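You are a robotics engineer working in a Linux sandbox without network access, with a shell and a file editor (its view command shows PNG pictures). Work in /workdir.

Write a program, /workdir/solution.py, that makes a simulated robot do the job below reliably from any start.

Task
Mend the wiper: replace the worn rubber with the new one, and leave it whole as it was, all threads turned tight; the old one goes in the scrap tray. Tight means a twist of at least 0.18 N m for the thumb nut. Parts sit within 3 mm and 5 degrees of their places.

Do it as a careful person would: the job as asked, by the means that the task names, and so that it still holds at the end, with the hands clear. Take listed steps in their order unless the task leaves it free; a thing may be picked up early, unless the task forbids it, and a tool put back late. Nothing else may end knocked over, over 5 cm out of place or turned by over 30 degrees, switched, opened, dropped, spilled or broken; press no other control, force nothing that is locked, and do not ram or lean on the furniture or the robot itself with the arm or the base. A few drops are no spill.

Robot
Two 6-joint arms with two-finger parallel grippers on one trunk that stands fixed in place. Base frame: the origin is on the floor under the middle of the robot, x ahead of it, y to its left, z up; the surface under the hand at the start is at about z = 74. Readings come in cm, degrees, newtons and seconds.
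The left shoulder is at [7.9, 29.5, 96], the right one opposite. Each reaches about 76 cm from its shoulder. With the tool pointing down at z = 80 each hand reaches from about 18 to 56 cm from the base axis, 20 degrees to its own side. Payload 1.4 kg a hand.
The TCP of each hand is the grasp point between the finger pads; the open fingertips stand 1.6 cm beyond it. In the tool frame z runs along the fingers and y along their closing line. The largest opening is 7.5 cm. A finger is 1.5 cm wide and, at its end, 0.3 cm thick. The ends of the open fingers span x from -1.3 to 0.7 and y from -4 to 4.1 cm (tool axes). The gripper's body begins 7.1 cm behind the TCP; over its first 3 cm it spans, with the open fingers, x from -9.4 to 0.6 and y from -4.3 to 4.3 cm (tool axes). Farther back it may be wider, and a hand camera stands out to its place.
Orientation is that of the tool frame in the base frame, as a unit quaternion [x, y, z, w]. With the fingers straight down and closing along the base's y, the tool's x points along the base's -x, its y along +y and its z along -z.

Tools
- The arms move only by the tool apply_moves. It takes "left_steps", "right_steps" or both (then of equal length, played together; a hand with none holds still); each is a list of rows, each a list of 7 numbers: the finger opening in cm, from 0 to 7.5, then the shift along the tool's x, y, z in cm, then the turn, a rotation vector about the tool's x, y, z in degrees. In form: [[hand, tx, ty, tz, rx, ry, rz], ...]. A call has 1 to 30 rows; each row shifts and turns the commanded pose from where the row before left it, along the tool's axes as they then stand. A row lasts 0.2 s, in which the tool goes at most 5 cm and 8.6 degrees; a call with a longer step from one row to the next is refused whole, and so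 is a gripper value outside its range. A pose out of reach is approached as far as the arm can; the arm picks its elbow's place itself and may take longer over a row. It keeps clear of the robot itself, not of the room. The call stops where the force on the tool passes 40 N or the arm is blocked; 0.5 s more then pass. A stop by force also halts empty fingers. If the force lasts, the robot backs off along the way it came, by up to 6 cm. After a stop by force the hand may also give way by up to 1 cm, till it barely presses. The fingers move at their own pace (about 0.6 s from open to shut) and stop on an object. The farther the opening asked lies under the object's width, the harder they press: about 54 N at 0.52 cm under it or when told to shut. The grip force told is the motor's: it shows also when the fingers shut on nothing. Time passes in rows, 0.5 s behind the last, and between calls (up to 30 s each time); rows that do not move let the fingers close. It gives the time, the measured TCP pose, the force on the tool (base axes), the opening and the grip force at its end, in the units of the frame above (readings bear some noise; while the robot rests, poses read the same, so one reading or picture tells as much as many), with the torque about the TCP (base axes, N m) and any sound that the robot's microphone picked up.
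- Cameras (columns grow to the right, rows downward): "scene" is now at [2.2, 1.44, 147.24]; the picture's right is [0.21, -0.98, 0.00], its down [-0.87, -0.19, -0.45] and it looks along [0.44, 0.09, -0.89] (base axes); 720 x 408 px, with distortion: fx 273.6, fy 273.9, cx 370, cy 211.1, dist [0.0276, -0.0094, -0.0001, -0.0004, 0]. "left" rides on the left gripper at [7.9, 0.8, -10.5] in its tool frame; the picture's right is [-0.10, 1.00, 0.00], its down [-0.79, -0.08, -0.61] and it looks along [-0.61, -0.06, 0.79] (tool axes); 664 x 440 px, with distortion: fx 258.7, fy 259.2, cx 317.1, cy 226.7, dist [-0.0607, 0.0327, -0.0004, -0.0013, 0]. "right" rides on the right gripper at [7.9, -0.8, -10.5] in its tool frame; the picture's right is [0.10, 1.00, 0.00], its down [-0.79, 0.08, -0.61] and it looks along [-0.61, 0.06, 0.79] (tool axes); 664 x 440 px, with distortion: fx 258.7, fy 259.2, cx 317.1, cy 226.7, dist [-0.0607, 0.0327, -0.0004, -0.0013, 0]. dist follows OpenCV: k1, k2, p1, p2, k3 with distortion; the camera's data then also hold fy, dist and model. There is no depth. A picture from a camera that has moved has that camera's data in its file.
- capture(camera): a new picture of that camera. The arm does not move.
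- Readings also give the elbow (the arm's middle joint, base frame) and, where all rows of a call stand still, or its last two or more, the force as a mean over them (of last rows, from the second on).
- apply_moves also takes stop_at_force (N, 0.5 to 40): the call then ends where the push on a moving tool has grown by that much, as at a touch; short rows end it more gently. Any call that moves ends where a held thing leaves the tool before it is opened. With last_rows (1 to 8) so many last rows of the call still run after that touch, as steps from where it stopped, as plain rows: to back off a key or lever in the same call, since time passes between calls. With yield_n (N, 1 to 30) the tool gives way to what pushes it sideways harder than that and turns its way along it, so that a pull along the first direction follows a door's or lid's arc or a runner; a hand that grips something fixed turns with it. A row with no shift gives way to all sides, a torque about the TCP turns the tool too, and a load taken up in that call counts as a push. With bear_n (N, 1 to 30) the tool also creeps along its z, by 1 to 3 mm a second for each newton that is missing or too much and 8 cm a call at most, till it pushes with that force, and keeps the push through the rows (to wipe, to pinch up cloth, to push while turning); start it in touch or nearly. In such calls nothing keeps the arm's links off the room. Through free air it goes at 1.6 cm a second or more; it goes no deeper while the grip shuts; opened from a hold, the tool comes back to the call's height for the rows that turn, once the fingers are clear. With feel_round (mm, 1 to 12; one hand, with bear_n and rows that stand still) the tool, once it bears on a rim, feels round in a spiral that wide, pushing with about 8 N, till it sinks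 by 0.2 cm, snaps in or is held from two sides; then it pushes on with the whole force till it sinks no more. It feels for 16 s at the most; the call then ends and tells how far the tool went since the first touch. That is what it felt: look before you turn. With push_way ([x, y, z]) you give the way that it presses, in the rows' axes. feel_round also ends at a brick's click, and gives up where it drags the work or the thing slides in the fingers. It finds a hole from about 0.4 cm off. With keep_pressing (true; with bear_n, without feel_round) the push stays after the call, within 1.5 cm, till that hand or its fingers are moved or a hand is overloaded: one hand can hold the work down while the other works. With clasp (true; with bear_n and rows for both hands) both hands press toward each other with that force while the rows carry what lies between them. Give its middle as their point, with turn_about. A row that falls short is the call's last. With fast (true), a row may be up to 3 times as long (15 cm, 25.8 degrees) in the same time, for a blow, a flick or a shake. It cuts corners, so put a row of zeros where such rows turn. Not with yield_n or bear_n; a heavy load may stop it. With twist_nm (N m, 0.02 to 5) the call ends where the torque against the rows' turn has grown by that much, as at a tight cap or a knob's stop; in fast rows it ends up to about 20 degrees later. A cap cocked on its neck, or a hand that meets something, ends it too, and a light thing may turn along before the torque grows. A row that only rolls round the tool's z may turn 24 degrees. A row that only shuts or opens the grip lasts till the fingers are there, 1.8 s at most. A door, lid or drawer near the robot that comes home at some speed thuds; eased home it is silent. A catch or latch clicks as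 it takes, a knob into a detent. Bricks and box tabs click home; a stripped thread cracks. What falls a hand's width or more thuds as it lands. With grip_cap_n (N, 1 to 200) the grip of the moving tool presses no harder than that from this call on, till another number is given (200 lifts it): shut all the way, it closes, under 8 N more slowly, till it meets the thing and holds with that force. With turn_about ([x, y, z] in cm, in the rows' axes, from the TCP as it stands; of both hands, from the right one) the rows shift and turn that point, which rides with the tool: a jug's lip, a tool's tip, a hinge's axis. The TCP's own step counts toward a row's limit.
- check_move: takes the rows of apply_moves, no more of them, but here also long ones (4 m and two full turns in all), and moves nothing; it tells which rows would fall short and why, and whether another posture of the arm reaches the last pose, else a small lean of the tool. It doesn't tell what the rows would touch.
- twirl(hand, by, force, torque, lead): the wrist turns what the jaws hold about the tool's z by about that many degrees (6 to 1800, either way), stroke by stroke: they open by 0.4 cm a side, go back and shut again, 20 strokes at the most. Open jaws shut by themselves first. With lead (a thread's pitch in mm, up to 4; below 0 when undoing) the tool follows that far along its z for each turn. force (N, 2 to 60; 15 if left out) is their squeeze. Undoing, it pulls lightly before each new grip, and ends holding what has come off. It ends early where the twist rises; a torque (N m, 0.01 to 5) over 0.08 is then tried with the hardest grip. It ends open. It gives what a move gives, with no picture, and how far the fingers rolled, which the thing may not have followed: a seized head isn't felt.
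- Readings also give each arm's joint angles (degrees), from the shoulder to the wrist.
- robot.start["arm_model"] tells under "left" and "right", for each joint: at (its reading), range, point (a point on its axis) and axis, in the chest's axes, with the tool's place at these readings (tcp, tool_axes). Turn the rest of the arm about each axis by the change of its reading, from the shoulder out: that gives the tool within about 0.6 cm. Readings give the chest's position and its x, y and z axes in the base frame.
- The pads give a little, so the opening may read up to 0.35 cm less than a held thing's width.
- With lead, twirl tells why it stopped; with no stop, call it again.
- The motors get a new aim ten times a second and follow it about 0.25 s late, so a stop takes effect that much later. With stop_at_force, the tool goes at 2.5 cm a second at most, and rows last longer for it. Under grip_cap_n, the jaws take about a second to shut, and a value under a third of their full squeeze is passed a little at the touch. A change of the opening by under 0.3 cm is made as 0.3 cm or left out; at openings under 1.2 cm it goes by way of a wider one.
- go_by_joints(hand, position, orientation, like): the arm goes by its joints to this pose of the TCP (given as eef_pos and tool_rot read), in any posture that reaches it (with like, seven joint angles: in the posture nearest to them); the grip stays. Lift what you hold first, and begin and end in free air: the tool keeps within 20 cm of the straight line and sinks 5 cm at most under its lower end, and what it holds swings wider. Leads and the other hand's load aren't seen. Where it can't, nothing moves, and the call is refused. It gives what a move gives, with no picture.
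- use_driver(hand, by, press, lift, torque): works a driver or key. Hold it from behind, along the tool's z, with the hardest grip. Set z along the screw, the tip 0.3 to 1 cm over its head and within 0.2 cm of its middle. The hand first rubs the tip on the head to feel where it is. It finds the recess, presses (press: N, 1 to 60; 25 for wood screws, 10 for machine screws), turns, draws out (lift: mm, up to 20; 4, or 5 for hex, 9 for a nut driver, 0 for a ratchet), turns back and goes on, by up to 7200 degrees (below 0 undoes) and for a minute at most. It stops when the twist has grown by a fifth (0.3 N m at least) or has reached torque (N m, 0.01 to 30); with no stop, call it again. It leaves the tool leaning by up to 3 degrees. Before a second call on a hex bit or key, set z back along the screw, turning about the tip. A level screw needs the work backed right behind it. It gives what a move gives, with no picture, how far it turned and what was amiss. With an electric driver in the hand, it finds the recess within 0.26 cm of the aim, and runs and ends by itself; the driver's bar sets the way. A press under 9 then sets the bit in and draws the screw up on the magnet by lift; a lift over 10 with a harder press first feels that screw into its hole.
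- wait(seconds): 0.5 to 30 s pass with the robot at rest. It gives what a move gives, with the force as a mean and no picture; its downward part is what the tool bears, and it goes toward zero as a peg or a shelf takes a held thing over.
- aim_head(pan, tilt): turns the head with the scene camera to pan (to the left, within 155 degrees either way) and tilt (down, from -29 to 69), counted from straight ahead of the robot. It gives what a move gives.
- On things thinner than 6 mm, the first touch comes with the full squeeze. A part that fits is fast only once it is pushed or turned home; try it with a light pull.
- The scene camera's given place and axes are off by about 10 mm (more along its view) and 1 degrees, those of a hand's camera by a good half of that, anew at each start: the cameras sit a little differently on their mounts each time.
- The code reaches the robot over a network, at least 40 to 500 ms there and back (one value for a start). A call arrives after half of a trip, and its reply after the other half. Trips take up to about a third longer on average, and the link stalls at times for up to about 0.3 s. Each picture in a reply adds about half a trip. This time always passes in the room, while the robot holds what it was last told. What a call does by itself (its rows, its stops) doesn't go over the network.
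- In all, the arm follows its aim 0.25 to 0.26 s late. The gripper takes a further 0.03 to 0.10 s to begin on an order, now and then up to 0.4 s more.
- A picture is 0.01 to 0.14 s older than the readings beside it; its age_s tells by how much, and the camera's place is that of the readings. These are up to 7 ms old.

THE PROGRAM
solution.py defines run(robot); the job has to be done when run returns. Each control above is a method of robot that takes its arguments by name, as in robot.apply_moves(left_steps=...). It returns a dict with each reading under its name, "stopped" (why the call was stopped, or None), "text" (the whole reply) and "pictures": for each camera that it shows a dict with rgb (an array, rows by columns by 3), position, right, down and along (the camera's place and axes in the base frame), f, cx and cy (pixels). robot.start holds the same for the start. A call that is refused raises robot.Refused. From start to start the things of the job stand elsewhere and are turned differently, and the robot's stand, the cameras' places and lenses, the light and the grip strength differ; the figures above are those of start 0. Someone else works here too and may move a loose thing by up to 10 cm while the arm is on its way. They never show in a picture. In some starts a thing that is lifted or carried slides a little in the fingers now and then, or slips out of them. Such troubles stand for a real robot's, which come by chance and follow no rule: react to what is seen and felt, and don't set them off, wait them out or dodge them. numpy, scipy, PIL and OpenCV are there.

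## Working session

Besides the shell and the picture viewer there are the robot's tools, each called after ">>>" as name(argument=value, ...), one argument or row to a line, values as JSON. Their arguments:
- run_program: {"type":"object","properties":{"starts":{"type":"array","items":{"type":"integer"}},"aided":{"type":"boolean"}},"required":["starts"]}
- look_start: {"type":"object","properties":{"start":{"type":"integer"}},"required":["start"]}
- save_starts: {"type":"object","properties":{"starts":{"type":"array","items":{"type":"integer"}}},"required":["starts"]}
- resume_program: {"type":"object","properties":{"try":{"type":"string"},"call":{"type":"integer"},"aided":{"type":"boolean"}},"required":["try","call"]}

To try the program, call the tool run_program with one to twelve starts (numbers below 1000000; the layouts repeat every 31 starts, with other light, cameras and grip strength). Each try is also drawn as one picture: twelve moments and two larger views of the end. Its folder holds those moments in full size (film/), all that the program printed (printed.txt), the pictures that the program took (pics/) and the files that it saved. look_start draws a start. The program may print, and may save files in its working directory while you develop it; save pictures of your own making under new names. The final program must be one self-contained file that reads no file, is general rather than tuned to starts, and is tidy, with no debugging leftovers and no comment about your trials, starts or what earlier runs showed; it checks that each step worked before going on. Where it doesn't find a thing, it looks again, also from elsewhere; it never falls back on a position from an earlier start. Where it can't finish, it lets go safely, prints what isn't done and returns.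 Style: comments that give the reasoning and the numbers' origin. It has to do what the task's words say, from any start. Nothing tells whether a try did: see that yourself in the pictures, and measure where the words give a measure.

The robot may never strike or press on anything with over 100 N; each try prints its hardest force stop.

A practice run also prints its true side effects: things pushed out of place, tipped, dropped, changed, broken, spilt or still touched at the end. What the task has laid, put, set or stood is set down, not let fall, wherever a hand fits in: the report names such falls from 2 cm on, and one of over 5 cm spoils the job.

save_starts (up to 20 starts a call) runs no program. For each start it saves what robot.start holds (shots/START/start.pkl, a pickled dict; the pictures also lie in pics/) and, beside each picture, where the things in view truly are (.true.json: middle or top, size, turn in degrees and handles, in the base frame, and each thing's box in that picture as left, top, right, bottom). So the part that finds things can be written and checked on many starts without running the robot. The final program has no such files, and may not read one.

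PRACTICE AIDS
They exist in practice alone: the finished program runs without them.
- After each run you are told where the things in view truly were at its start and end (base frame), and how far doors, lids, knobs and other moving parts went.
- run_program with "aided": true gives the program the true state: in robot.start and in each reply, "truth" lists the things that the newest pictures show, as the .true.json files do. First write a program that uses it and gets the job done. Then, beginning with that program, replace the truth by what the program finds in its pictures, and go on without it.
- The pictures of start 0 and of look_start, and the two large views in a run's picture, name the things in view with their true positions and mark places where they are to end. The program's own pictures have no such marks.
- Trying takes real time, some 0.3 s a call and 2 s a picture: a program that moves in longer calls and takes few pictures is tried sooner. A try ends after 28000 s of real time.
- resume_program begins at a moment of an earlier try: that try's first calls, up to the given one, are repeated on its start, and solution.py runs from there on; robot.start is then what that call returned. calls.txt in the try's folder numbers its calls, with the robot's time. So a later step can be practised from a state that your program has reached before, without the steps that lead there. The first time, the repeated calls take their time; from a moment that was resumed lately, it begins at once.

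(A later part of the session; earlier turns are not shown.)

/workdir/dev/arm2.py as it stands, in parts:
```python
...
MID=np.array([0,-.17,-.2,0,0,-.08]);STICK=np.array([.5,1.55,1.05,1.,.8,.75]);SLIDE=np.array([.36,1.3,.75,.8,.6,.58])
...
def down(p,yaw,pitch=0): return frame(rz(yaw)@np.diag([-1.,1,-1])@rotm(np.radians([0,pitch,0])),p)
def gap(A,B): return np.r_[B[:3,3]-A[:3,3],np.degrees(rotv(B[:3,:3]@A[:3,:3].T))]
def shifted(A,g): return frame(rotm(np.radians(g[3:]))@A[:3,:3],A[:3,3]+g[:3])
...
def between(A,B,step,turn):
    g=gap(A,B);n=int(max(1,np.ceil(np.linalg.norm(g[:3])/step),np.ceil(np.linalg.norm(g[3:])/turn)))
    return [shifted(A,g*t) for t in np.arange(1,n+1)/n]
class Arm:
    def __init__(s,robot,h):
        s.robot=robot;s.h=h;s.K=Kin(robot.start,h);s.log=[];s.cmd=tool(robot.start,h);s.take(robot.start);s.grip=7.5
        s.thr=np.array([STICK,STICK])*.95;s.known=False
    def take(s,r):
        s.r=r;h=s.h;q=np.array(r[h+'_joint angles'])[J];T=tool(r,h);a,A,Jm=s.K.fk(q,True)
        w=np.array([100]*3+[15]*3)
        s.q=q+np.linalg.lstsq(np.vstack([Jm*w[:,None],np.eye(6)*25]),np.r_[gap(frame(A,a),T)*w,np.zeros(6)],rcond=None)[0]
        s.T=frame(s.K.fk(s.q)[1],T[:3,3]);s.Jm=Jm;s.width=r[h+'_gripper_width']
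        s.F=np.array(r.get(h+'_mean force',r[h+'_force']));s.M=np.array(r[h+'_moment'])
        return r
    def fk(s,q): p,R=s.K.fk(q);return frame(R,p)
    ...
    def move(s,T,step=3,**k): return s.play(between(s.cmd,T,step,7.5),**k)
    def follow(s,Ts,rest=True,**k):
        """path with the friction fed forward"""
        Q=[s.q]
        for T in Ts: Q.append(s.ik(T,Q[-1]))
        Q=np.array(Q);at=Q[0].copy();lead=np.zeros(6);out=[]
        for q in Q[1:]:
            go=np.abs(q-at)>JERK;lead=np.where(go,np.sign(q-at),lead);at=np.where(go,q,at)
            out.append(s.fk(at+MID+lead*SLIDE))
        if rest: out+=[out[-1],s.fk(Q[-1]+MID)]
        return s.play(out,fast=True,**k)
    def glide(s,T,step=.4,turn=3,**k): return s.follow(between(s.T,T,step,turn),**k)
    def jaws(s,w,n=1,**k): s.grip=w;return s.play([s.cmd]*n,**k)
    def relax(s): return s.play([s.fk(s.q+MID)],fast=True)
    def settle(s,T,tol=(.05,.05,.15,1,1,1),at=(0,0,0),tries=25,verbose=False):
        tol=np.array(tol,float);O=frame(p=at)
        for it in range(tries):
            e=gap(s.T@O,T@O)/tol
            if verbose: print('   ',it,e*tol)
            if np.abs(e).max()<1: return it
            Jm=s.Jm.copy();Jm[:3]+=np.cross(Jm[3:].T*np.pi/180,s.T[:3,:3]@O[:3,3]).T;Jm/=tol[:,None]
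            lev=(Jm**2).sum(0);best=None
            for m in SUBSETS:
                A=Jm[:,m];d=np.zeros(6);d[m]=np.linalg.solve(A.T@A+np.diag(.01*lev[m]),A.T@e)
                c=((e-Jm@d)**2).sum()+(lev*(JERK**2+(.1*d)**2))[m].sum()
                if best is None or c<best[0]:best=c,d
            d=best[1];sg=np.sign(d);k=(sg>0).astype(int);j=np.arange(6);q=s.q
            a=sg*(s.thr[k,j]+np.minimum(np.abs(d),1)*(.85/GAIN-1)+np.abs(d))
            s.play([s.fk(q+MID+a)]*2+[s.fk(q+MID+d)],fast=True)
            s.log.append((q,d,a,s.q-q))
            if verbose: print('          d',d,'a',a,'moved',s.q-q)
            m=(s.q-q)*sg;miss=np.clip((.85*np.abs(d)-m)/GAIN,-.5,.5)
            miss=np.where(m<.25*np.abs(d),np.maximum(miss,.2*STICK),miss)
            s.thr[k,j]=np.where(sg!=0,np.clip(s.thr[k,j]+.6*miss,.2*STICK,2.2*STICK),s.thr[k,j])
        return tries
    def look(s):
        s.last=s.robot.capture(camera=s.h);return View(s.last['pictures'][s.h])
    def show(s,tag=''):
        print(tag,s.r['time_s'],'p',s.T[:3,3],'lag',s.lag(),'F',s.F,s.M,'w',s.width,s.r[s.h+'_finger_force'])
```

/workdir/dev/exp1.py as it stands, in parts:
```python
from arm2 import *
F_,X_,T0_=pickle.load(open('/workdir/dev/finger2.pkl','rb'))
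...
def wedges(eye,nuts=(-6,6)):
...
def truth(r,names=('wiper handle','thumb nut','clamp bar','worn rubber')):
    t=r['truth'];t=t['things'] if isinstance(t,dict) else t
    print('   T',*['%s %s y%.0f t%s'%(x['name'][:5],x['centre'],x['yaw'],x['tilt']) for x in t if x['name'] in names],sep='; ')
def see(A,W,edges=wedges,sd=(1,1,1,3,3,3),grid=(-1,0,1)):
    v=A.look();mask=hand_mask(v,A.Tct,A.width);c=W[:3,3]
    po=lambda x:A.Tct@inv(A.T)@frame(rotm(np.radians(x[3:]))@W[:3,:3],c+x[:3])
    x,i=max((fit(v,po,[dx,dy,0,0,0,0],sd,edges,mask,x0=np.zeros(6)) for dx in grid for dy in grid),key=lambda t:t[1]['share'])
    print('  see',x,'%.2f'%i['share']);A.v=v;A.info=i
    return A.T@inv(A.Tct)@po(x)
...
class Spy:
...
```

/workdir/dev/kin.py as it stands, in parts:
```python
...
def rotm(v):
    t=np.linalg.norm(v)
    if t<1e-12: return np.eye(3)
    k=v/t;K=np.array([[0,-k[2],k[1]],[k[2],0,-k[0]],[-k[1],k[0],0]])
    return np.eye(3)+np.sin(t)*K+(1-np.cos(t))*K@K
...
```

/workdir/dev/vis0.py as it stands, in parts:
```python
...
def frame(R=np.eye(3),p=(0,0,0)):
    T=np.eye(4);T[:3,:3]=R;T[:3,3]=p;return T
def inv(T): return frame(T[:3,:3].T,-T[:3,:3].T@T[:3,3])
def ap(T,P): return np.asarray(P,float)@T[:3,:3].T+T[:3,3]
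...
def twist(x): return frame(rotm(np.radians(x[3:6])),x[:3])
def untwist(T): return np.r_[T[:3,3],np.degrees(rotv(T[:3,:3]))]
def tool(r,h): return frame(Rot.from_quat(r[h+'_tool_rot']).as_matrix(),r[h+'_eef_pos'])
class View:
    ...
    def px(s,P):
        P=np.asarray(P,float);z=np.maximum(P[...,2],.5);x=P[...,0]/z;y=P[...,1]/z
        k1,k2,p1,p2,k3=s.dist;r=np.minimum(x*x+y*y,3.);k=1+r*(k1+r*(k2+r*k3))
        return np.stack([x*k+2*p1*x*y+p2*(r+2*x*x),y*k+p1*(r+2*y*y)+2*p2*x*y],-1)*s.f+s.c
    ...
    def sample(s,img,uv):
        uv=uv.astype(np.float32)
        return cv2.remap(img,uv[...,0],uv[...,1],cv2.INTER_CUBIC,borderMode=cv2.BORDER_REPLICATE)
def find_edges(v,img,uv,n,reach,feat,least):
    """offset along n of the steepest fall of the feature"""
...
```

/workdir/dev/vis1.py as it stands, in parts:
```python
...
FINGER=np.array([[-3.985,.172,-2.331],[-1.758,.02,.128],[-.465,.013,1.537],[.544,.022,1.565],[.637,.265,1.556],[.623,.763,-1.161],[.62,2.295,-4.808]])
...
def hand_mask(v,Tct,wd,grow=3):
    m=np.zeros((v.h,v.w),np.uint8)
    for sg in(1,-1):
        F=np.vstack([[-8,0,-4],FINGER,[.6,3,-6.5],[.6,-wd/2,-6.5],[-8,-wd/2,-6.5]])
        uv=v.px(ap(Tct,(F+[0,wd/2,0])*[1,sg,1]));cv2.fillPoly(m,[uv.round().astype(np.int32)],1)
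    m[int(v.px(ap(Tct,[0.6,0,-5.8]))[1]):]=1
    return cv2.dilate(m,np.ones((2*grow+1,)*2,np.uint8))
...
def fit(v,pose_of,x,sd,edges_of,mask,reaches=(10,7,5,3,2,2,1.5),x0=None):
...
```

```bash
cd /workdir; cat > dev/mountfit.py <<'E'
from vis1 import *
MOUNT={'left':[7.914,0.776,-10.531,-28.45,-31.379,91.754],'right':[7.922,-0.777,-10.476,-30.573,-27.734,81.098]}
MSD=np.array([.3,.3,.6,.45,.45,.45])
def finger_edges(wd):
    out=[]
    for sg in(1,-1):
        f=(FINGER+[0,wd/2,0])*[1,sg,1]
        for a,b,n in zip(f[:-1],f[1:],(10,6,4,2,8,10)):
            t=np.linspace(.15,.85,n)[:,None] if n>2 else np.array([[.4],[.6]])
            out.append(np.c_[a+t*(b-a),np.tile(b-a,(n,1)),np.full(n,sg)])
    return np.vstack(out)
def fproj(v,T,E):
    uv=v.px(ap(T,E[:,:3]));t=v.px(ap(T,E[:,:3]+.01*E[:,3:6]))-uv;t/=np.linalg.norm(t,axis=1)[:,None]
    return uv,np.c_[t[:,1],-t[:,0]]*E[:,6:7]
def fit_mount(v,h,wd):
    T0=inv(twist(np.array(MOUNT[h])));E=finger_edges(wd)
    L=cv2.GaussianBlur(np.log(v.img.max(2)+10),(0,0),1.5)
    g=np.stack(np.meshgrid(np.arange(-2,2.01,.12),np.arange(-2,2.01,.12),np.arange(-2.4,2.41,.3)),-1).reshape(-1,3)
    _,n=fproj(v,T0,E);uv=v.px(ap(T0,E[:,:3])[None]+g[:,None])
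    sc=np.clip(v.sample(L,uv+2.5*n)-v.sample(L,uv-2.5*n),-.3,.5).mean(1)
    x=np.r_[g[sc.argmax()],0,0,0]
    for reach in(5,3,3,2,2,2):
        uv,n=fproj(v,twist(x)@T0,E);d,ok,b=find_edges(v,v.img,uv,n,reach,-np.ones(3)/3,4)
        Jm=np.array([((v.px(ap(twist(x+e)@T0,E[:,:3]))-uv)*n).sum(1)/1e-3 for e in np.eye(6)*1e-3]).T
        w=ok/(1+(d/max(.3,reach/6))**2)/.3**2
        H=Jm.T@(Jm*w[:,None])+np.diag(MSD**-2);x=x+np.linalg.solve(H,Jm.T@(w*d)-x/MSD**2)
    return twist(x)@T0,H,(ok&(np.abs(d)<.6)).mean()
E
cat > dev/calib.py <<'E'
import sys; sys.path.insert(0,'/workdir/dev')
from exp1 import *
from mountfit import *
from scipy.optimize import least_squares
D={}
for s in(10,28,17,20,41):
    st,W,out=pickle.load(open(f'runs/015_start{s}/log.pkl','rb'))
    for h in('right','left'):
        K=Kin(st,h);Tct,Hm,sh=fit_mount(View(st['pictures'][h]),h,7.5);obs=[];x=np.zeros(6)
        for hh,r,cap,q,lag in out:
            if hh!=h: continue
            v=View(cap['pictures'][h]);p,R=K.fk(q);T=frame(R,r[h+'_eef_pos']);mask=hand_mask(v,Tct,r[h+'_gripper_width'])
            po=lambda x:Tct@inv(T)@shifted(W,x)
            x,i=max((fit(v,po,[dx,dy,0,0,0,0],(1,1,1,3,3,3),wedges,mask,x0=np.zeros(6)) for dx in(-1,0,1) for dy in(-1,0,1)),key=lambda t:t[1]['share'])
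            g=i['good']&(np.abs(i['r'])<.8)
            if i['share']>.6 and g.sum()>60: obs.append(dict(q=q,lag=lag,T=T,v=v,P=i['E'][g,:3],n=i['n'][g],uv=(i['uv']+i['n']*i['d'][:,None])[g],E=i['E'][g],Tcw=po(x),x=x))
        print(s,h,sh,len(obs));D[s,h]=(K,Tct,Hm,W,obs)
pickle.dump(D,open('/tmp/cal.pkl','wb'))
E
python3 dev/calib.py
cat > dev/calib2.py <<'E'
import sys; sys.path.insert(0,'/workdir/dev')
from exp1 import *
from scipy.optimize import least_squares
D=pickle.load(open('/tmp/cal.pkl','rb'))
for key,(K,Tct,Hm,W,obs) in D.items():
  if len(obs)<12: continue
  Lm=np.linalg.cholesky(Hm).T
  for name,use in(('off',[1,0,0]),('off+back',[1,1,0]),('off+tool',[1,0,1]),('all',[1,1,1])):
    def poses(x):
        C=twist(x[6:12])@Tct;Wx=shifted(W,np.r_[x[12:15],0,0,x[15]])
        out=[]
        for o in obs:
            p,R=K.fk(o['q']+x[:6]+use[1]*x[16:22]*np.clip(o['lag']/SLIDE,-1,1));out.append(C@inv(frame(R,p)@twist(use[2]*x[22:28]))@Wx)
        return out
    def res(x):
        return np.concatenate([((o['v'].px(ap(T,o['P']))-o['uv'])*o['n']).sum(1)/1.5 for o,T in zip(obs,poses(x))]+[x[:6]/2.5,Lm@x[6:12]*.5,x[12:16]/[.1,.1,.3,.5],x[16:22]/1,x[22:28]/[.3,.3,.3,2,2,2]])
    r=least_squares(res,np.zeros(28),loss='soft_l1');x=r.x
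    e=np.array([untwist(inv(T)@o['Tcw']) for o,T in zip(obs,poses(x))])
    print(key,name,'px %.2f'%(1.5*np.sqrt(np.mean(r.fun[:-28]**2))),'off',x[:6],'W',x[12:16],'err',e.std(0))
    if name=='all': print('      mount',x[6:12],'back',x[16:22],'tool',x[22:28])
E
python3 dev/calib2.py
```

```text
10 right 1.0 18
10 left 0.95 15
28 right 0.9875 18
28 left 0.8375 17
17 right 0.9875 18
17 left 0.9375 18
20 right 1.0 17
20 left 0.9625 17
41 right 0.9875 18
41 left 0.9875 16
(10, 'right') off px 1.20 off [ 1.47  0.9   2.15 -4.51  1.78 -0.79] W [-0.19 -0.07 -1.59 -0.7 ] err [0.08 0.08 0.09 0.65 0.53 0.22]
(10, 'right') off+back px 0.66 off [ 1.28  0.78  1.25 -3.77  1.76 -1.74] W [ 0.07  0.05 -1.18  0.04] err [0.06 0.04 0.12 0.63 0.51 0.18]
(10, 'right') off+tool px 1.19 off [ 1.57  0.94  2.18 -4.48  1.86 -0.52] W [-0.25 -0.07 -1.67 -0.8 ] err [0.08 0.08 0.09 0.76 0.62 0.23]
(10, 'right') all px 0.66 off [ 1.29  0.75  1.24 -3.79  1.78 -1.09] W [ 0.09  0.06 -1.13  0.06] err [0.06 0.04 0.12 0.63 0.51 0.18]
      mount [ 0.   -0.   -0.   -0.   -0.01  0.  ] back [-0.18 -0.15 -0.11 -0.07 -0.33 -0.17] tool [-0.02 -0.05 -0.04  0.15  0.13 -0.5 ]
(10, 'left') off px 0.80 off [-0.57 -0.81  1.6  -2.28 -2.09 -5.72] W [-0.1   0.43 -0.32 -0.86] err [0.09 0.07 0.11 0.47 0.22 0.16]
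(10, 'left') off+back px 0.78 off [-0.28 -0.67  1.42 -2.44 -2.08 -5.49] W [-0.08  0.23 -0.29 -1.04] err [0.09 0.06 0.1  0.5  0.23 0.15]
(10, 'left') off+tool px 0.79 off [-0.46 -0.71  1.47 -2.23 -1.92 -4.26] W [-0.09  0.45 -0.27 -1.  ] err [0.09 0.06 0.1  0.43 0.22 0.16]
(10, 'left') all px 0.78 off [-0.22 -0.66  1.43 -2.49 -2.01 -3.81] W [-0.08  0.24 -0.23 -1.11] err [0.09 0.06 0.09 0.5  0.23 0.15]
      mount [-0.01 -0.    0.    0.    0.03 -0.01] back [-0.04 -0.1  -0.01 -0.03  0.1   0.36] tool [ 0.01  0.12 -0.14 -0.43  0.12  1.1 ]
(28, 'right') off px 1.09 off [ 0.4   1.09  1.57 -3.49 -0.09  0.94] W [-0.01  0.02 -1.19 -0.46] err [0.1  0.07 0.11 0.46 0.8  0.24]
(28, 'right') off+back px 0.52 off [ 0.23  1.37  0.86 -2.96 -0.32  0.42] W [ 0.1   0.09 -1.07 -0.04] err [0.07 0.03 0.1  0.5  0.71 0.18]
(28, 'right') off+tool px 1.09 off [ 0.47  1.16  1.55 -3.46  0.02  0.76] W [-0.03  0.   -1.22 -0.54] err [0.1  0.07 0.11 0.46 0.83 0.24]
(28, 'right') all px 0.50 off [ 0.26  1.39  0.7  -2.83 -0.24  0.38] W [ 0.13  0.11 -0.9   0.02] err [0.06 0.03 0.09 0.52 0.64 0.17]
      mount [-0.    0.    0.    0.    0.01 -0.  ] back [-0.19 -0.08 -0.04 -0.03 -0.04 -0.06] tool [-0.01 -0.01 -0.3   0.11 -0.12  0.26]
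(28, 'left') off px 1.75 off [ 0.6  -1.22  1.56  4.16  0.27 -0.28] W [-2.57  0.37  0.38  0.46] err [0.31 0.09 0.31 1.02 1.94 0.21]
(28, 'left') off+back px 1.68 off [-0.34  0.22  1.3   2.58 -0.98 -0.95] W [-1.81  0.15 -0.31  0.87] err [0.34 0.08 0.26 1.06 1.89 0.21]
(28, 'left') off+tool px 1.75 off [ 0.67 -0.66  1.39  4.07  0.76  0.08] W [-2.5   0.52  0.18  0.4 ] err [0.32 0.08 0.3  0.74 2.1  0.2 ]
(28, 'left') all px 1.66 off [-0.34  0.7   1.24  2.44 -1.05 -0.2 ] W [-1.85  0.14 -0.71  0.99] err [0.34 0.08 0.23 1.04 1.7  0.21]
      mount [ 0.    0.   -0.    0.01 -0.01  0.  ] back [-0.05  0.11  0.01  0.16  0.5   0.03] tool [ 0.12  0.06  0.07 -0.66 -1.14 -0.08]
(17, 'right') off px 1.36 off [ 0.11  1.22  2.51 -4.73 -0.72  2.45] W [ 0.07  0.16 -1.84 -1.36] err [0.11 0.17 0.33 0.5  0.34 0.24]
(17, 'right') off+back px 0.98 off [ 0.11  1.35  1.29 -3.56 -0.87  1.41] W [ 0.17  0.34 -1.32 -0.4 ] err [0.08 0.17 0.3  0.54 0.29 0.15]
(17, 'right') off+tool px 1.37 off [ 0.15  1.2   2.52 -4.64 -0.6   1.53] W [ 0.06  0.12 -1.81 -1.47] err [0.11 0.17 0.32 0.51 0.43 0.24]
(17, 'right') all px 0.97 off [ 0.18  1.42  1.14 -3.43 -0.72  1.01] W [ 0.18  0.34 -1.15 -0.38] err [0.07 0.17 0.3  0.55 0.35 0.15]
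      mount [-0.   -0.    0.   -0.    0.01 -0.  ] back [-0.17 -0.1  -0.05 -0.03 -0.13 -0.11] tool [-0.07  0.02 -0.29 -0.06  0.29  0.57]
(17, 'left') off px 2.17 off [-0.33 -0.2   0.51  2.37  3.3  -2.57] W [-0.63  1.36  0.03  0.04] err [0.13 0.13 0.27 0.55 1.66 0.29]
(17, 'left') off+back px 1.73 off [ 0.13  0.13 -0.62  2.32  3.74 -1.84] W [-0.22  0.82  0.49 -0.05] err [0.12 0.07 0.27 0.61 1.62 0.29]
(17, 'left') off+tool px 2.13 off [-0.28  0.26  0.35  2.32  3.43 -1.65] W [-0.65  1.39 -0.19  0.04] err [0.13 0.12 0.26 0.58 1.69 0.3 ]
(17, 'left') all px 1.69 off [ 0.24  0.4  -0.88  2.3   4.09 -1.45] W [-0.14  0.82  0.53 -0.21] err [0.1  0.07 0.27 0.65 1.71 0.3 ]
      mount [-0.01  0.    0.    0.01  0.02 -0.01] back [ 0.04 -0.13 -0.08 -0.03 -0.41  0.2 ] tool [-0.08  0.16 -0.34  0.29 -0.29  0.32]
(20, 'right') off px 1.65 off [-0.61  1.9   1.35  0.59 -0.76  2.38] W [-1.35 -0.06 -1.63 -1.41] err [0.09 0.1  0.09 0.37 0.77 0.31]
(20, 'right') off+back px 0.77 off [-1.07  1.05  0.47  1.82 -0.7   3.13] W [-0.93 -0.06 -0.64 -1.35] err [0.08 0.05 0.14 0.49 0.71 0.21]
(20, 'right') off+tool px 1.65 off [-0.48  2.    1.29  0.71 -0.65  2.43] W [-1.42 -0.06 -1.7  -1.48] err [0.09 0.1  0.1  0.62 0.91 0.31]
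(20, 'right') all px 0.77 off [-1.06  0.97  0.54  1.75 -0.65  2.28] W [-0.91 -0.06 -0.6  -1.36] err [0.08 0.05 0.14 0.55 0.73 0.21]
      mount [-0.   -0.    0.   -0.    0.02 -0.01] back [-0.19 -0.31 -0.35 -0.36 -0.36 -0.24] tool [-0.03  0.07  0.01  0.11  0.55  0.94]
(20, 'left') off px 0.97 off [ 0.72 -1.92  3.13 -0.49 -0.16 -1.44] W [-1.37  0.3  -0.13  0.13] err [0.13 0.06 0.11 0.54 0.34 0.15]
(20, 'left') off+back px 0.97 off [ 0.69 -2.15  3.13 -0.54 -0.55 -1.98] W [-1.31  0.17  0.03  0.27] err [0.11 0.07 0.12 0.67 0.32 0.12]
(20, 'left') off+tool px 0.95 off [ 0.96 -2.11  3.24  0.02  0.21 -0.94] W [-1.66  0.43 -0.19  0.11] err [0.13 0.06 0.12 0.49 0.48 0.19]
(20, 'left') all px 0.94 off [ 1.16 -2.15  3.49 -0.38 -0.16 -0.72] W [-1.77  0.19 -0.37  0.27] err [0.11 0.05 0.12 0.49 0.45 0.15]
      mount [-0.    0.   -0.    0.    0.01 -0.  ] back [-0.09 -0.03 -0.03 -0.01  0.13  0.02] tool [-0.04  0.17  0.61  0.12 -0.5  -0.06]
(41, 'right') off px 1.32 off [ 1.44  1.11  1.78 -4.28  1.72 -0.76] W [-0.13 -0.05 -1.58 -0.62] err [0.08 0.07 0.05 0.45 0.42 0.19]
(41, 'right') off+back px 0.63 off [ 1.24  0.89  0.89 -3.44  1.66 -2.  ] W [ 0.09  0.07 -1.07  0.01] err [0.05 0.02 0.06 0.53 0.29 0.11]
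(41, 'right') off+tool px 1.32 off [ 1.53  1.14  1.85 -4.27  1.78 -0.63] W [-0.2  -0.07 -1.66 -0.72] err [0.09 0.07 0.06 0.51 0.53 0.19]
(41, 'right') all px 0.63 off [ 1.25  0.9   0.88 -3.44  1.68 -1.12] W [ 0.08  0.07 -1.05 -0.  ] err [0.05 0.02 0.06 0.52 0.29 0.12]
      mount [ 0.   -0.    0.   -0.   -0.01  0.  ] back [-0.16 -0.13 -0.17 -0.21 -0.3  -0.14] tool [ 0.01 -0.05 -0.05  0.24  0.01 -0.51]
(41, 'left') off px 0.80 off [-0.01 -0.28  2.35 -4.18 -1.73 -5.31] W [ 0.1  -0.04 -1.05 -1.11] err [0.11 0.08 0.13 0.53 0.39 0.19]
(41, 'left') off+back px 0.72 off [ 0.06 -0.55  2.72 -4.5  -1.61 -5.21] W [ 0.09 -0.03 -1.04 -1.34] err [0.09 0.05 0.13 0.52 0.38 0.17]
(41, 'left') off+tool px 0.79 off [-0.12 -0.56  2.39 -3.86 -1.86 -3.74] W [ 0.04 -0.01 -0.98 -0.87] err [0.11 0.08 0.13 0.52 0.39 0.2 ]
(41, 'left') all px 0.69 off [-0.02 -0.96  2.87 -4.13 -1.65 -3.57] W [-0.01  0.05 -0.95 -1.08] err [0.1  0.05 0.12 0.47 0.42 0.19]
      mount [-0.01  0.   -0.    0.    0.02 -0.01] back [-0.   -0.14 -0.02 -0.01  0.13  0.42] tool [ 0.07  0.12  0.37 -0.06 -0.31  1.03]
```

```bash
cd /workdir; python3 - <<'E'
import re
s=open('dev/arm2.py').read()
s=s.replace("s.thr=np.array([STICK,STICK])*.95;s.known=False","s.thr=np.array([STICK,STICK])*.95;s.known=False")
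s=s.replace("s.robot=robot;s.h=h;","s.robot=robot;s.h=h;s.off=np.zeros(6);s.side=1 if h=='left' else -1;")
s=s.replace("s.cmd=tool(robot.start,h);s.take(robot.start);","s.qc=None;s.take(robot.start);s.qc=s.q;")
a=s.index("        s.T=frame(s.K.fk(s.q)[1]");b=s.index("    def follow(")
s=s[:a]+'''        s.lag=np.zeros(6) if s.qc is None else s.qc-s.q-MID
        s.T=s.fk(s.q);s.Jm=s.K.fk(s.q+s.off,True)[2];s.width=r[h+'_gripper_width']
        s.F=np.array(r.get(h+'_mean force',r[h+'_force']));s.M=np.array(r[h+'_moment'])
        return r
    def raw(s,q): p,R=s.K.fk(q);return frame(R,p)
    def fk(s,q): return s.raw(q+s.off)
    def ik(s,T,q=None): return s.K.ik(T[:3,3],T[:3,:3],(s.q if q is None else q)+s.off)-s.off
    @property
    def cmd(s): return s.fk(s.qc)
    def rolled(s,p,roll,pitch=0):
        yaw=np.degrees(np.arctan2(p[1]-30*s.side,p[0]-6))+s.side*roll
        for _ in range(5): yaw+=s.side*(roll-s.ik(down(p,yaw,pitch),np.array([20,30,100,50,90,roll]))[5])*.9
        return yaw
    def play(s,Q,**k):
        Q=np.array(Q);assert (Q>s.K.lim[:,0]).all() and (Q<s.K.lim[:,1]).all(),Q
        for i in range(0,len(Q),30):
            rows=[]
            for q in Q[i:i+30]: rows.append([float(s.grip),*map(float,untwist(inv(s.raw(s.qc))@s.raw(q)))]);s.qc=q
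            r=s.take(s.robot.apply_moves(**{s.h+'_steps':rows},**k))
            if r['stopped'] or 'out of reach' in r['text']: s.qc=s.q;s.known=False;break
        return r
    def anchor(s,T):
        s.qc=s.ik(T);T=s.raw(s.qc)
        s.take(s.robot.go_by_joints(hand=s.h,position=T[:3,3].tolist(),orientation=Rot.from_matrix(T[:3,:3]).as_quat().tolist()));s.known=True
    def joints(s,Ts,q):
        Q=[q]
        for T in Ts: Q.append(s.ik(T,Q[-1]))
        return np.array(Q[1:])
    def move(s,T,step=3,**k): return s.play(s.joints(between(s.cmd,T,step,7.5),s.qc),**k)
'''+s[b:]
s=s.replace("out.append(s.fk(at+MID+lead*SLIDE))","out.append(at+MID+lead*SLIDE)").replace("s.fk(Q[-1]+MID)]","Q[-1]+MID]")
s=s.replace("s.play([s.cmd]*n,**k)","s.play([s.qc]*n,**k)").replace("s.play([s.fk(s.q+MID)],fast=True)","s.play([s.q+MID],fast=True)")
s=s.replace("s.play([s.fk(q+MID+a)]*2+[s.fk(q+MID+d)],fast=True)","s.play([q+MID+a]*2+[q+MID+d],fast=True)").replace("s.lag()","s.lag")
open('dev/arm3.py','w').write(s)
E
sed -i 's/from arm2 import/from arm3 import/' dev/exp1.py
cat >> dev/exp1.py <<'E'
from mountfit import fit_mount
from scipy.optimize import least_squares
def things(r):
    t=r['truth'];return t['things'] if isinstance(t,dict) else t
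def calibrate(A,W,u):
    obs=[]
    for uu,z,roll,pitch in[(u,9,0,0),(u,7,-100,0),(u,7,-35,0),(u,7,35,0),(u,7,100,0),(0,12,50,15),(0,12,-50,15),(0,8,0,0)]:
        p=ap(W,[uu,0,z]);A.move(down(p,A.rolled(p,roll,pitch),pitch));A.relax();Wk=see(A,W,grid=(-1,0,1))
        if A.info['share']>.6: obs.append((A.q,inv(A.T)@Wk,Wk,np.linalg.cholesky(np.linalg.inv(np.linalg.inv(A.info['H'])*4+np.diag([.04,.04,.04,.3,.3,.15])**2)).T))
    def res(x): return np.concatenate([L@gap(shifted(W,np.r_[x[6:9],0,0,x[9]]),A.raw(q+x[:6])@Ttw) for q,Ttw,Wk,L in obs]+[x[:6]/[1,1.5,2,3,3,3],x[8:9]/.5])
    r=least_squares(res,np.zeros(10),loss='soft_l1');x=r.x;A.off=x[:6];A.take(A.r);W=shifted(W,np.r_[x[6:9],0,0,x[9]])
    print('cal',x,np.std([gap(W,A.fk(q)@Ttw) for q,Ttw,_,_ in obs],0));return W
E
cat > solution.py <<'E'
import sys; sys.path.insert(0,'/workdir/dev')
from exp1 import *
def run(robot):
    robot=Spy(robot)
    L=Arm(robot,'left');R=Arm(robot,'right')
    L.anchor(down([28,30,93],0));R.anchor(down([28,-30,93],0));W=frame(rz(-90),[37.7,-1.1,74])
    R.relax();R.Tct,_,sh=fit_mount(R.look(),'right',R.width);print(sh)
    R.grip=4.8;W=calibrate(R,W,6)
    z=4.3;SD=(1,1,1,.5,.5,3)
    def flat(V): return frame(rz(np.degrees(np.arctan2(V[1,0],V[0,0]))),V[:3,3])
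    for k in range(22):
        p=ap(W,[6,0,z]);Y0=R.rolled(p,105);Y1=R.rolled(p,-105);at=lambda dz,y:down(ap(W,[6,0,z+dz]),y)
        R.move(at(1.8,Y0));R.glide(at(.8,Y0));W=flat(see(R,W,lambda e:wedges(e,(-6,)),SD,grid=(0,)))
        R.glide(at(0,Y0));n=R.settle(at(0,Y0),tol=(.1,.1,.1,.7,.7,3))
        R.jaws(0,grip_cap_n=25);rise=(Y1-Y0)/3600
        R.follow([at(rise*t,Y0+(Y1-Y0)*t) for t in np.linspace(0,1,28)[1:]]);R.show('%d %d'%(k,n));z+=rise
        if k>=10:
            R.glide(at(.7,Y1));V=see(R,W,lambda e:wedges(e,(-6,)),(1,1,1,3,3,3),grid=(0,));truth(R.last,('wiper handle','thumb nut'));R.show('pull')
            t=[x for x in things(R.last) if x['name']=='wiper handle'][0]
            if t['centre'][2]<75.9 and t['tilt']<1: break
            R.glide(at(0,Y1))
        R.jaws(4.8);R.move(at(1.8,Y1))
    R.move(at(5,Y1));R.look();truth(R.last)
    pickle.dump((R.off,R.Tct,W,R.qc),open('state.pkl','wb'))
E
```

```text
(no output)
```

>>> run_program(
  starts=[10],
  aided=true,
)

```text
start 10: the program crashed; ended at 25 s after 22 calls; force stops 0; side effects: none; picture: runs/016_start10/film.png
truly, at the start (base frame, cm): wiper handle middle [40.7, -1.1, 75.8], turned -90.0 degrees; new rubber middle [51.9, -28.2, 75.0], turned -125.0 degrees; clamp bar middle [37.7, -1.1, 76.0], turned -90.0 degrees; thumb nut middle [37.7, 4.9, 77.2], turned -90.0 degrees; thumb nut middle [37.7, -7.1, 77.2], turned -90.0 degrees; worn rubber middle [36.7, -1.1, 75.0], turned -90.0 degrees; scrap top [53.3, 24.6, 74.4], turned -79.0 degrees; spare rubber board middle [52.0, -22.3, 74.3], turned -94.0 degrees; scrap tray middle [53.3, 24.6, 75.1], turned -79.0 degrees
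truly, at the end (base frame, cm): wiper handle middle [40.7, -1.1, 75.8], turned -90.0 degrees; new rubber middle [51.9, -28.2, 75.0], turned -125.0 degrees; clamp bar middle [37.7, -1.1, 76.0], turned -90.0 degrees; thumb nut middle [37.7, 4.9, 77.2], turned -90.0 degrees; thumb nut middle [37.7, -7.1, 77.2], turned -90.0 degrees; worn rubber middle [36.7, -1.1, 75.0], turned -90.0 degrees; scrap top [53.3, 24.6, 74.4], turned -79.0 degrees; spare rubber board middle [52.0, -22.3, 74.3], turned -94.0 degrees; scrap tray middle [53.3, 24.6, 75.1], turned -79.0 degrees; wiper leaflet middle [78.5, 2.5, 87.3], turned -90.0 degrees
1.0
  see [-0.42 -0.47  0.06  0.45  1.24 -2.78] 0.91
  see [-0.26 -0.87 -0.32 -0.06  1.4  -3.08] 0.62
  see [-0.23 -0.85 -0.01 -0.07  0.67 -2.83] 0.86
  see [-0.15 -0.4   0.02  0.89  1.66 -2.63] 0.92
  see [ 0.08 -0.48 -0.03  0.86  1.23 -2.88] 0.89
  see [-0.56 -0.24  0.38  0.36  0.86 -3.09] 0.98
Traceback (most recent call last):
  File "solution.py", line 8, in run
    R.grip=4.8;W=calibrate(R,W,6)
                 ~~~~~~~~~^^^^^^^
  File "/workdir/dev/exp1.py", line 45, in calibrate
    p=ap(W,[uu,0,z]);A.move(down(p,A.rolled(p,roll,pitch),pitch));A.relax();Wk=see(A,W,grid=(-1,0,1))
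                     ~~~~~~^^^^^^^^^^^^^^^^^^^^^^^^^^^^^^^^^^^^^^
  File "/workdir/dev/arm3.py", line 51, in move
    def move(s,T,step=3,**k): return s.play(s.joints(between(s.cmd,T,step,7.5),s.qc),**k)
                                     ~~~~~~^^^^^^^^^^^^^^^^^^^^^^^^^^^^^^^^^^^^^^^^^^^^^^
  File "/workdir/dev/arm3.py", line 37, in play
    Q=np.array(Q);assert (Q>s.K.lim[:,0]).all() and (Q<s.K.lim[:,1]).all(),Q
                         ^^^^^^^^^^^^^^^^^^^^^^^^^^^^^^^^^^^^^^^^^^^^^^^^^
AssertionError: [[ 33.89  57.47  48.84  81.14  80.38  45.79]
 [ 34.76  60.95  42.35  85.34  81.4   39.49]
 [ 35.71  64.77  35.09  89.84  82.52  33.3 ]
 [ 36.73  69.51  25.89  95.23  83.73  27.21]
 [ 37.81  76.28  12.47 102.67  85.03  21.22]
 [ 38.93  76.53  12.35 103.2   86.38  15.29]
 [ 40.08  76.66  12.35 103.57  87.78   9.42]
 [ 41.26  76.77  12.35 103.82  89.22   3.59]
 [ 42.46  76.84  12.35 103.97  90.68  -2.22]
 [ 43.65  76.88  12.35 104.    92.14  -8.02]
 [ 44.84  75.85  14.47 102.84  93.61 -13.84]
 [ 46.02  74.61  16.96 101.37  95.06 -19.68]
 [ 47.16  72.27  21.61  98.69  96.48 -25.58]
 [ 48.27  66.79  32.61  92.64  97.86 -31.54]
 [ 49.33  62.86  40.35  88.16  99.18 -37.59]
 [ 50.32  59.37  47.13  84.04 100.43 -43.73]
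 [ 51.25  56.07  53.43  80.07 101.6  -50.  ]]
```

```bash
cd /workdir; d=$(ls -d runs/* | tail -1); cut -c1-200 $d/printed.txt | head -50
```

```text
1.0
  see [-0.42 -0.47  0.06  0.45  1.24 -2.78] 0.91
  see [-0.26 -0.87 -0.32 -0.06  1.4  -3.08] 0.62
  see [-0.23 -0.85 -0.01 -0.07  0.67 -2.83] 0.86
  see [-0.15 -0.4   0.02  0.89  1.66 -2.63] 0.92
  see [ 0.08 -0.48 -0.03  0.86  1.23 -2.88] 0.89
  see [-0.56 -0.24  0.38  0.36  0.86 -3.09] 0.98
Traceback (most recent call last):
  File "solution.py", line 8, in run
    R.grip=4.8;W=calibrate(R,W,6)
                 ~~~~~~~~~^^^^^^^
  File "/workdir/dev/exp1.py", line 45, in calibrate
    p=ap(W,[uu,0,z]);A.move(down(p,A.rolled(p,roll,pitch),pitch));A.relax();Wk=see(A,W,grid=(-1,0,1))
                     ~~~~~~^^^^^^^^^^^^^^^^^^^^^^^^^^^^^^^^^^^^^^
  File "/workdir/dev/arm3.py", line 51, in move
    def move(s,T,step=3,**k): return s.play(s.joints(between(s.cmd,T,step,7.5),s.qc),**k)
                                     ~~~~~~^^^^^^^^^^^^^^^^^^^^^^^^^^^^^^^^^^^^^^^^^^^^^^
  File "/workdir/dev/arm3.py", line 37, in play
    Q=np.array(Q);assert (Q>s.K.lim[:,0]).all() and (Q<s.K.lim[:,1]).all(),Q
                         ^^^^^^^^^^^^^^^^^^^^^^^^^^^^^^^^^^^^^^^^^^^^^^^^^
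AssertionError: [[ 33.89  57.47  48.84  81.14  80.38  45.79]
 [ 34.76  60.95  42.35  85.34  81.4   39.49]
 [ 35.71  64.77  35.09  89.84  82.52  33.3 ]
 [ 36.73  69.51  25.89  95.23  83.73  27.21]
 [ 37.81  76.28  12.47 102.67  85.03  21.22]
 [ 38.93  76.53  12.35 103.2   86.38  15.29]
 [ 40.08  76.66  12.35 103.57  87.78   9.42]
 [ 41.26  76.77  12.35 103.82  89.22   3.59]
 [ 42.46  76.84  12.35 103.97  90.68  -2.22]
 [ 43.65  76.88  12.35 104.    92.14  -8.02]
 [ 44.84  75.85  14.47 102.84  93.61 -13.84]
 [ 46.02  74.61  16.96 101.37  95.06 -19.68]
 [ 47.16  72.27  21.61  98.69  96.48 -25.58]
 [ 48.27  66.79  32.61  92.64  97.86 -31.54]
 [ 49.33  62.86  40.35  88.16  99.18 -37.59]
 [ 50.32  59.37  47.13  84.04 100.43 -43.73]
 [ 51.25  56.07  53.43  80.07 101.6  -50.  ]]
```

```bash
cd /workdir; sed -i 's/(0,12,50,15),(0,12,-50,15),(0,8,0,0)/(0,8,50,-12),(0,8,-50,-12),(u,12,0,10)/' dev/exp1.py
```

```text
(no output)
```

>>> run_program(
  starts=[10],
  aided=true,
)

```text
start 10: the program crashed; ended at 53 s after 37 calls; force stops 0; side effects: none; picture: runs/017_start10/film.png
truly, at the start (base frame, cm): wiper handle middle [40.7, -1.1, 75.8], turned -90.0 degrees; new rubber middle [51.9, -28.2, 75.0], turned -125.0 degrees; clamp bar middle [37.7, -1.1, 76.0], turned -90.0 degrees; thumb nut middle [37.7, 4.9, 77.2], turned -90.0 degrees; thumb nut middle [37.7, -7.1, 77.2], turned -90.0 degrees; worn rubber middle [36.7, -1.1, 75.0], turned -90.0 degrees; scrap top [53.3, 24.6, 74.4], turned -79.0 degrees; spare rubber board middle [52.0, -22.3, 74.3], turned -94.0 degrees; scrap tray middle [53.3, 24.6, 75.1], turned -79.0 degrees
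truly, at the end (base frame, cm): wiper handle middle [40.7, -1.1, 75.8], turned -90.0 degrees; new rubber middle [51.9, -28.2, 75.0], turned -125.0 degrees; clamp bar middle [37.7, -1.1, 76.0], turned -90.0 degrees; thumb nut middle [37.7, 4.9, 77.2], turned -90.0 degrees; thumb nut middle [37.6, -7.1, 77.3], turned 126.0 degrees; worn rubber middle [36.7, -1.1, 75.0], turned -90.0 degrees; scrap top [53.3, 24.6, 74.4], turned -79.0 degrees; spare rubber board middle [52.0, -22.3, 74.3], turned -94.0 degrees; scrap tray middle [53.3, 24.6, 75.1], turned -79.0 degrees; wiper leaflet middle [78.5, 2.5, 87.3], turned -90.0 degrees
1.0
  see [-0.44 -0.51  0.07  0.45  1.28 -2.85] 0.91
  see [-0.28 -0.92 -0.34 -0.02  1.37 -3.07] 0.66
  see [-0.27 -0.82 -0.   -0.1   0.7  -2.79] 0.84
  see [-0.14 -0.39  0.04  0.92  2.14 -2.68] 0.91
  see [ 0.09 -0.5  -0.09  0.57  1.15 -2.99] 0.89
  see [-0.44 -0.43 -0.17  0.65  3.4  -2.75] 0.89
  see [-0.82 -0.51 -0.38  1.08  2.93 -2.99] 0.88
  see [-0.49 -0.69  0.18  0.23  0.84 -3.06] 0.98
cal [ 0.06  0.49  0.52 -2.42  1.52 -2.36  0.54 -0.68 -0.7  -0.47] [0.06 0.11 0.09 0.36 0.86 0.16]
  see [ 0.03 -0.06 -0.08  0.17  0.   -0.14] 0.93
0 1 51.0 p [38.05 -7.71 77.59] lag [-0.1   0.2  -0.23  0.32  0.57 -0.97] F [-0.2  0.   0.5] [ 0.2  -0.08 -0.1 ] w 2.34 23.2
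Traceback (most recent call last):
  File "solution.py", line 13, in run
    R.move(at(1.8,Y0));R.glide(at(.8,Y0));W=flat(see(R,W,lambda e:wedges(e,(-6,)),SD,grid=(0,)))
    ~~~~~~^^^^^^^^^^^^
  File "/workdir/dev/arm3.py", line 51, in move
    def move(s,T,step=3,**k): return s.play(s.joints(between(s.cmd,T,step,7.5),s.qc),**k)
                                     ~~~~~~^^^^^^^^^^^^^^^^^^^^^^^^^^^^^^^^^^^^^^^^^^^^^^
  File "/workdir/dev/arm3.py", line 37, in play
    Q=np.array(Q);assert (Q>s.K.lim[:,0]).all() and (Q<s.K.lim[:,1]).all(),Q
                         ^^^^^^^^^^^^^^^^^^^^^^^^^^^^^^^^^^^^^^^^^^^^^^^^^
AssertionError: [[  40.29   32.84  105.45   43.13   88.48 -112.63]
 [  39.87   31.99  106.91   42.52   88.48 -120.28]
 [  39.35   31.2   108.23   41.98   88.48 -128.04]
 [  38.73   30.51  109.39   41.51   88.48 -135.89]
 [  38.02   29.92  110.38   41.12   88.48 -143.83]
 [  37.24   29.44  111.18   40.8    88.48 -151.85]
 [  36.39   29.09  111.77   40.56   88.48 -159.93]
 [  35.51   28.86  112.14   40.42   88.48 -168.05]
 [  34.59   28.77  112.29   40.36   88.48 -176.19]
 [  33.68   28.81  112.22   40.38   88.48 -184.34]
 [  32.78   28.99  111.92   40.5    88.48 -192.48]
 [  31.92   29.3   111.41   40.71   88.48 -200.57]
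 [  31.11   29.74  110.68   41.     88.48 -208.61]
 [  30.37   30.29  109.76   41.36   88.48 -216.58]
 [  29.72   30.95  108.65   41.81   88.48 -224.47]
 [  29.16   31.7   107.39   42.33   88.48 -232.26]
 [  28.71   32.54  105.97   42.91   88.48 -239.95]
 [  28.36   33.43  104.44   43.55   88.48 -247.53]
 [  28.13   34.38  102.8    44.23   88.48 -255.  ]]
```

```bash
cd /workdir; d=$(ls -d runs/* | tail -1); cut -c1-200 $d/printed.txt | head -50
```

```text
1.0
  see [-0.44 -0.51  0.07  0.45  1.28 -2.85] 0.91
  see [-0.28 -0.92 -0.34 -0.02  1.37 -3.07] 0.66
  see [-0.27 -0.82 -0.   -0.1   0.7  -2.79] 0.84
  see [-0.14 -0.39  0.04  0.92  2.14 -2.68] 0.91
  see [ 0.09 -0.5  -0.09  0.57  1.15 -2.99] 0.89
  see [-0.44 -0.43 -0.17  0.65  3.4  -2.75] 0.89
  see [-0.82 -0.51 -0.38  1.08  2.93 -2.99] 0.88
  see [-0.49 -0.69  0.18  0.23  0.84 -3.06] 0.98
cal [ 0.06  0.49  0.52 -2.42  1.52 -2.36  0.54 -0.68 -0.7  -0.47] [0.06 0.11 0.09 0.36 0.86 0.16]
  see [ 0.03 -0.06 -0.08  0.17  0.   -0.14] 0.93
0 1 51.0 p [38.05 -7.71 77.59] lag [-0.1   0.2  -0.23  0.32  0.57 -0.97] F [-0.2  0.   0.5] [ 0.2  -0.08 -0.1 ] w 2.34 23.2
Traceback (most recent call last):
  File "solution.py", line 13, in run
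    R.move(at(1.8,Y0));R.glide(at(.8,Y0));W=flat(see(R,W,lambda e:wedges(e,(-6,)),SD,grid=(0,)))
    ~~~~~~^^^^^^^^^^^^
  File "/workdir/dev/arm3.py", line 51, in move
    def move(s,T,step=3,**k): return s.play(s.joints(between(s.cmd,T,step,7.5),s.qc),**k)
                                     ~~~~~~^^^^^^^^^^^^^^^^^^^^^^^^^^^^^^^^^^^^^^^^^^^^^^
  File "/workdir/dev/arm3.py", line 37, in play
    Q=np.array(Q);assert (Q>s.K.lim[:,0]).all() and (Q<s.K.lim[:,1]).all(),Q
                         ^^^^^^^^^^^^^^^^^^^^^^^^^^^^^^^^^^^^^^^^^^^^^^^^^
AssertionError: [[  40.29   32.84  105.45   43.13   88.48 -112.63]
 [  39.87   31.99  106.91   42.52   88.48 -120.28]
 [  39.35   31.2   108.23   41.98   88.48 -128.04]
 [  38.73   30.51  109.39   41.51   88.48 -135.89]
 [  38.02   29.92  110.38   41.12   88.48 -143.83]
 [  37.24   29.44  111.18   40.8    88.48 -151.85]
 [  36.39   29.09  111.77   40.56   88.48 -159.93]
 [  35.51   28.86  112.14   40.42   88.48 -168.05]
 [  34.59   28.77  112.29   40.36   88.48 -176.19]
 [  33.68   28.81  112.22   40.38   88.48 -184.34]
 [  32.78   28.99  111.92   40.5    88.48 -192.48]
 [  31.92   29.3   111.41   40.71   88.48 -200.57]
 [  31.11   29.74  110.68   41.     88.48 -208.61]
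 [  30.37   30.29  109.76   41.36   88.48 -216.58]
 [  29.72   30.95  108.65   41.81   88.48 -224.47]
 [  29.16   31.7   107.39   42.33   88.48 -232.26]
 [  28.71   32.54  105.97   42.91   88.48 -239.95]
 [  28.36   33.43  104.44   43.55   88.48 -247.53]
 [  28.13   34.38  102.8    44.23   88.48 -255.  ]]
```

```bash
cd /workdir; python3 - <<'E'
s=open('dev/arm3.py').read()
s=s.replace("    def move(s,T,step=3,**k): return s.play(s.joints(between(s.cmd,T,step,7.5),s.qc),**k)","""    def posture(s,T):
        az=np.degrees(np.arctan2(T[1,3]-30*s.side,T[0,3]-6));yaw=np.degrees(np.arctan2(T[0,1]*-1,T[1,1]))
        return s.ik(T,np.array([-s.side*az,30,100,50,90,(s.side*(yaw-az)+180)%360-180]))
    def way(s,q,T,step,turn):
        A=s.fk(q);d=s.posture(T)-q;yaw=s.side*(d[5]-d[0]);g=gap(A,frame(rz(-yaw)@T[:3,:3],T[:3,3]))
        n=int(max(1,np.ceil(np.linalg.norm(g[:3])/step),np.ceil((abs(yaw)+np.linalg.norm(g[3:]))/turn)))
        return [frame(rz(yaw*t)@rotm(np.radians(g[3:]*t))@A[:3,:3],A[:3,3]+g[:3]*t) for t in np.arange(1,n+1)/n]
    def move(s,T,step=3,**k): return s.play(s.joints(s.way(s.qc,T,step,12),s.qc),fast=True,**k)""")
s=s.replace("s.follow(between(s.T,T,step,turn),**k)","s.follow(s.way(s.q,T,step,turn),**k)")
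s=s.replace("<s.K.lim[:,1]).all(),Q","<s.K.lim[:,1]).all(),Q[-1]")
open('dev/arm3.py','w').write(s)
E
```

```text
(no output)
```

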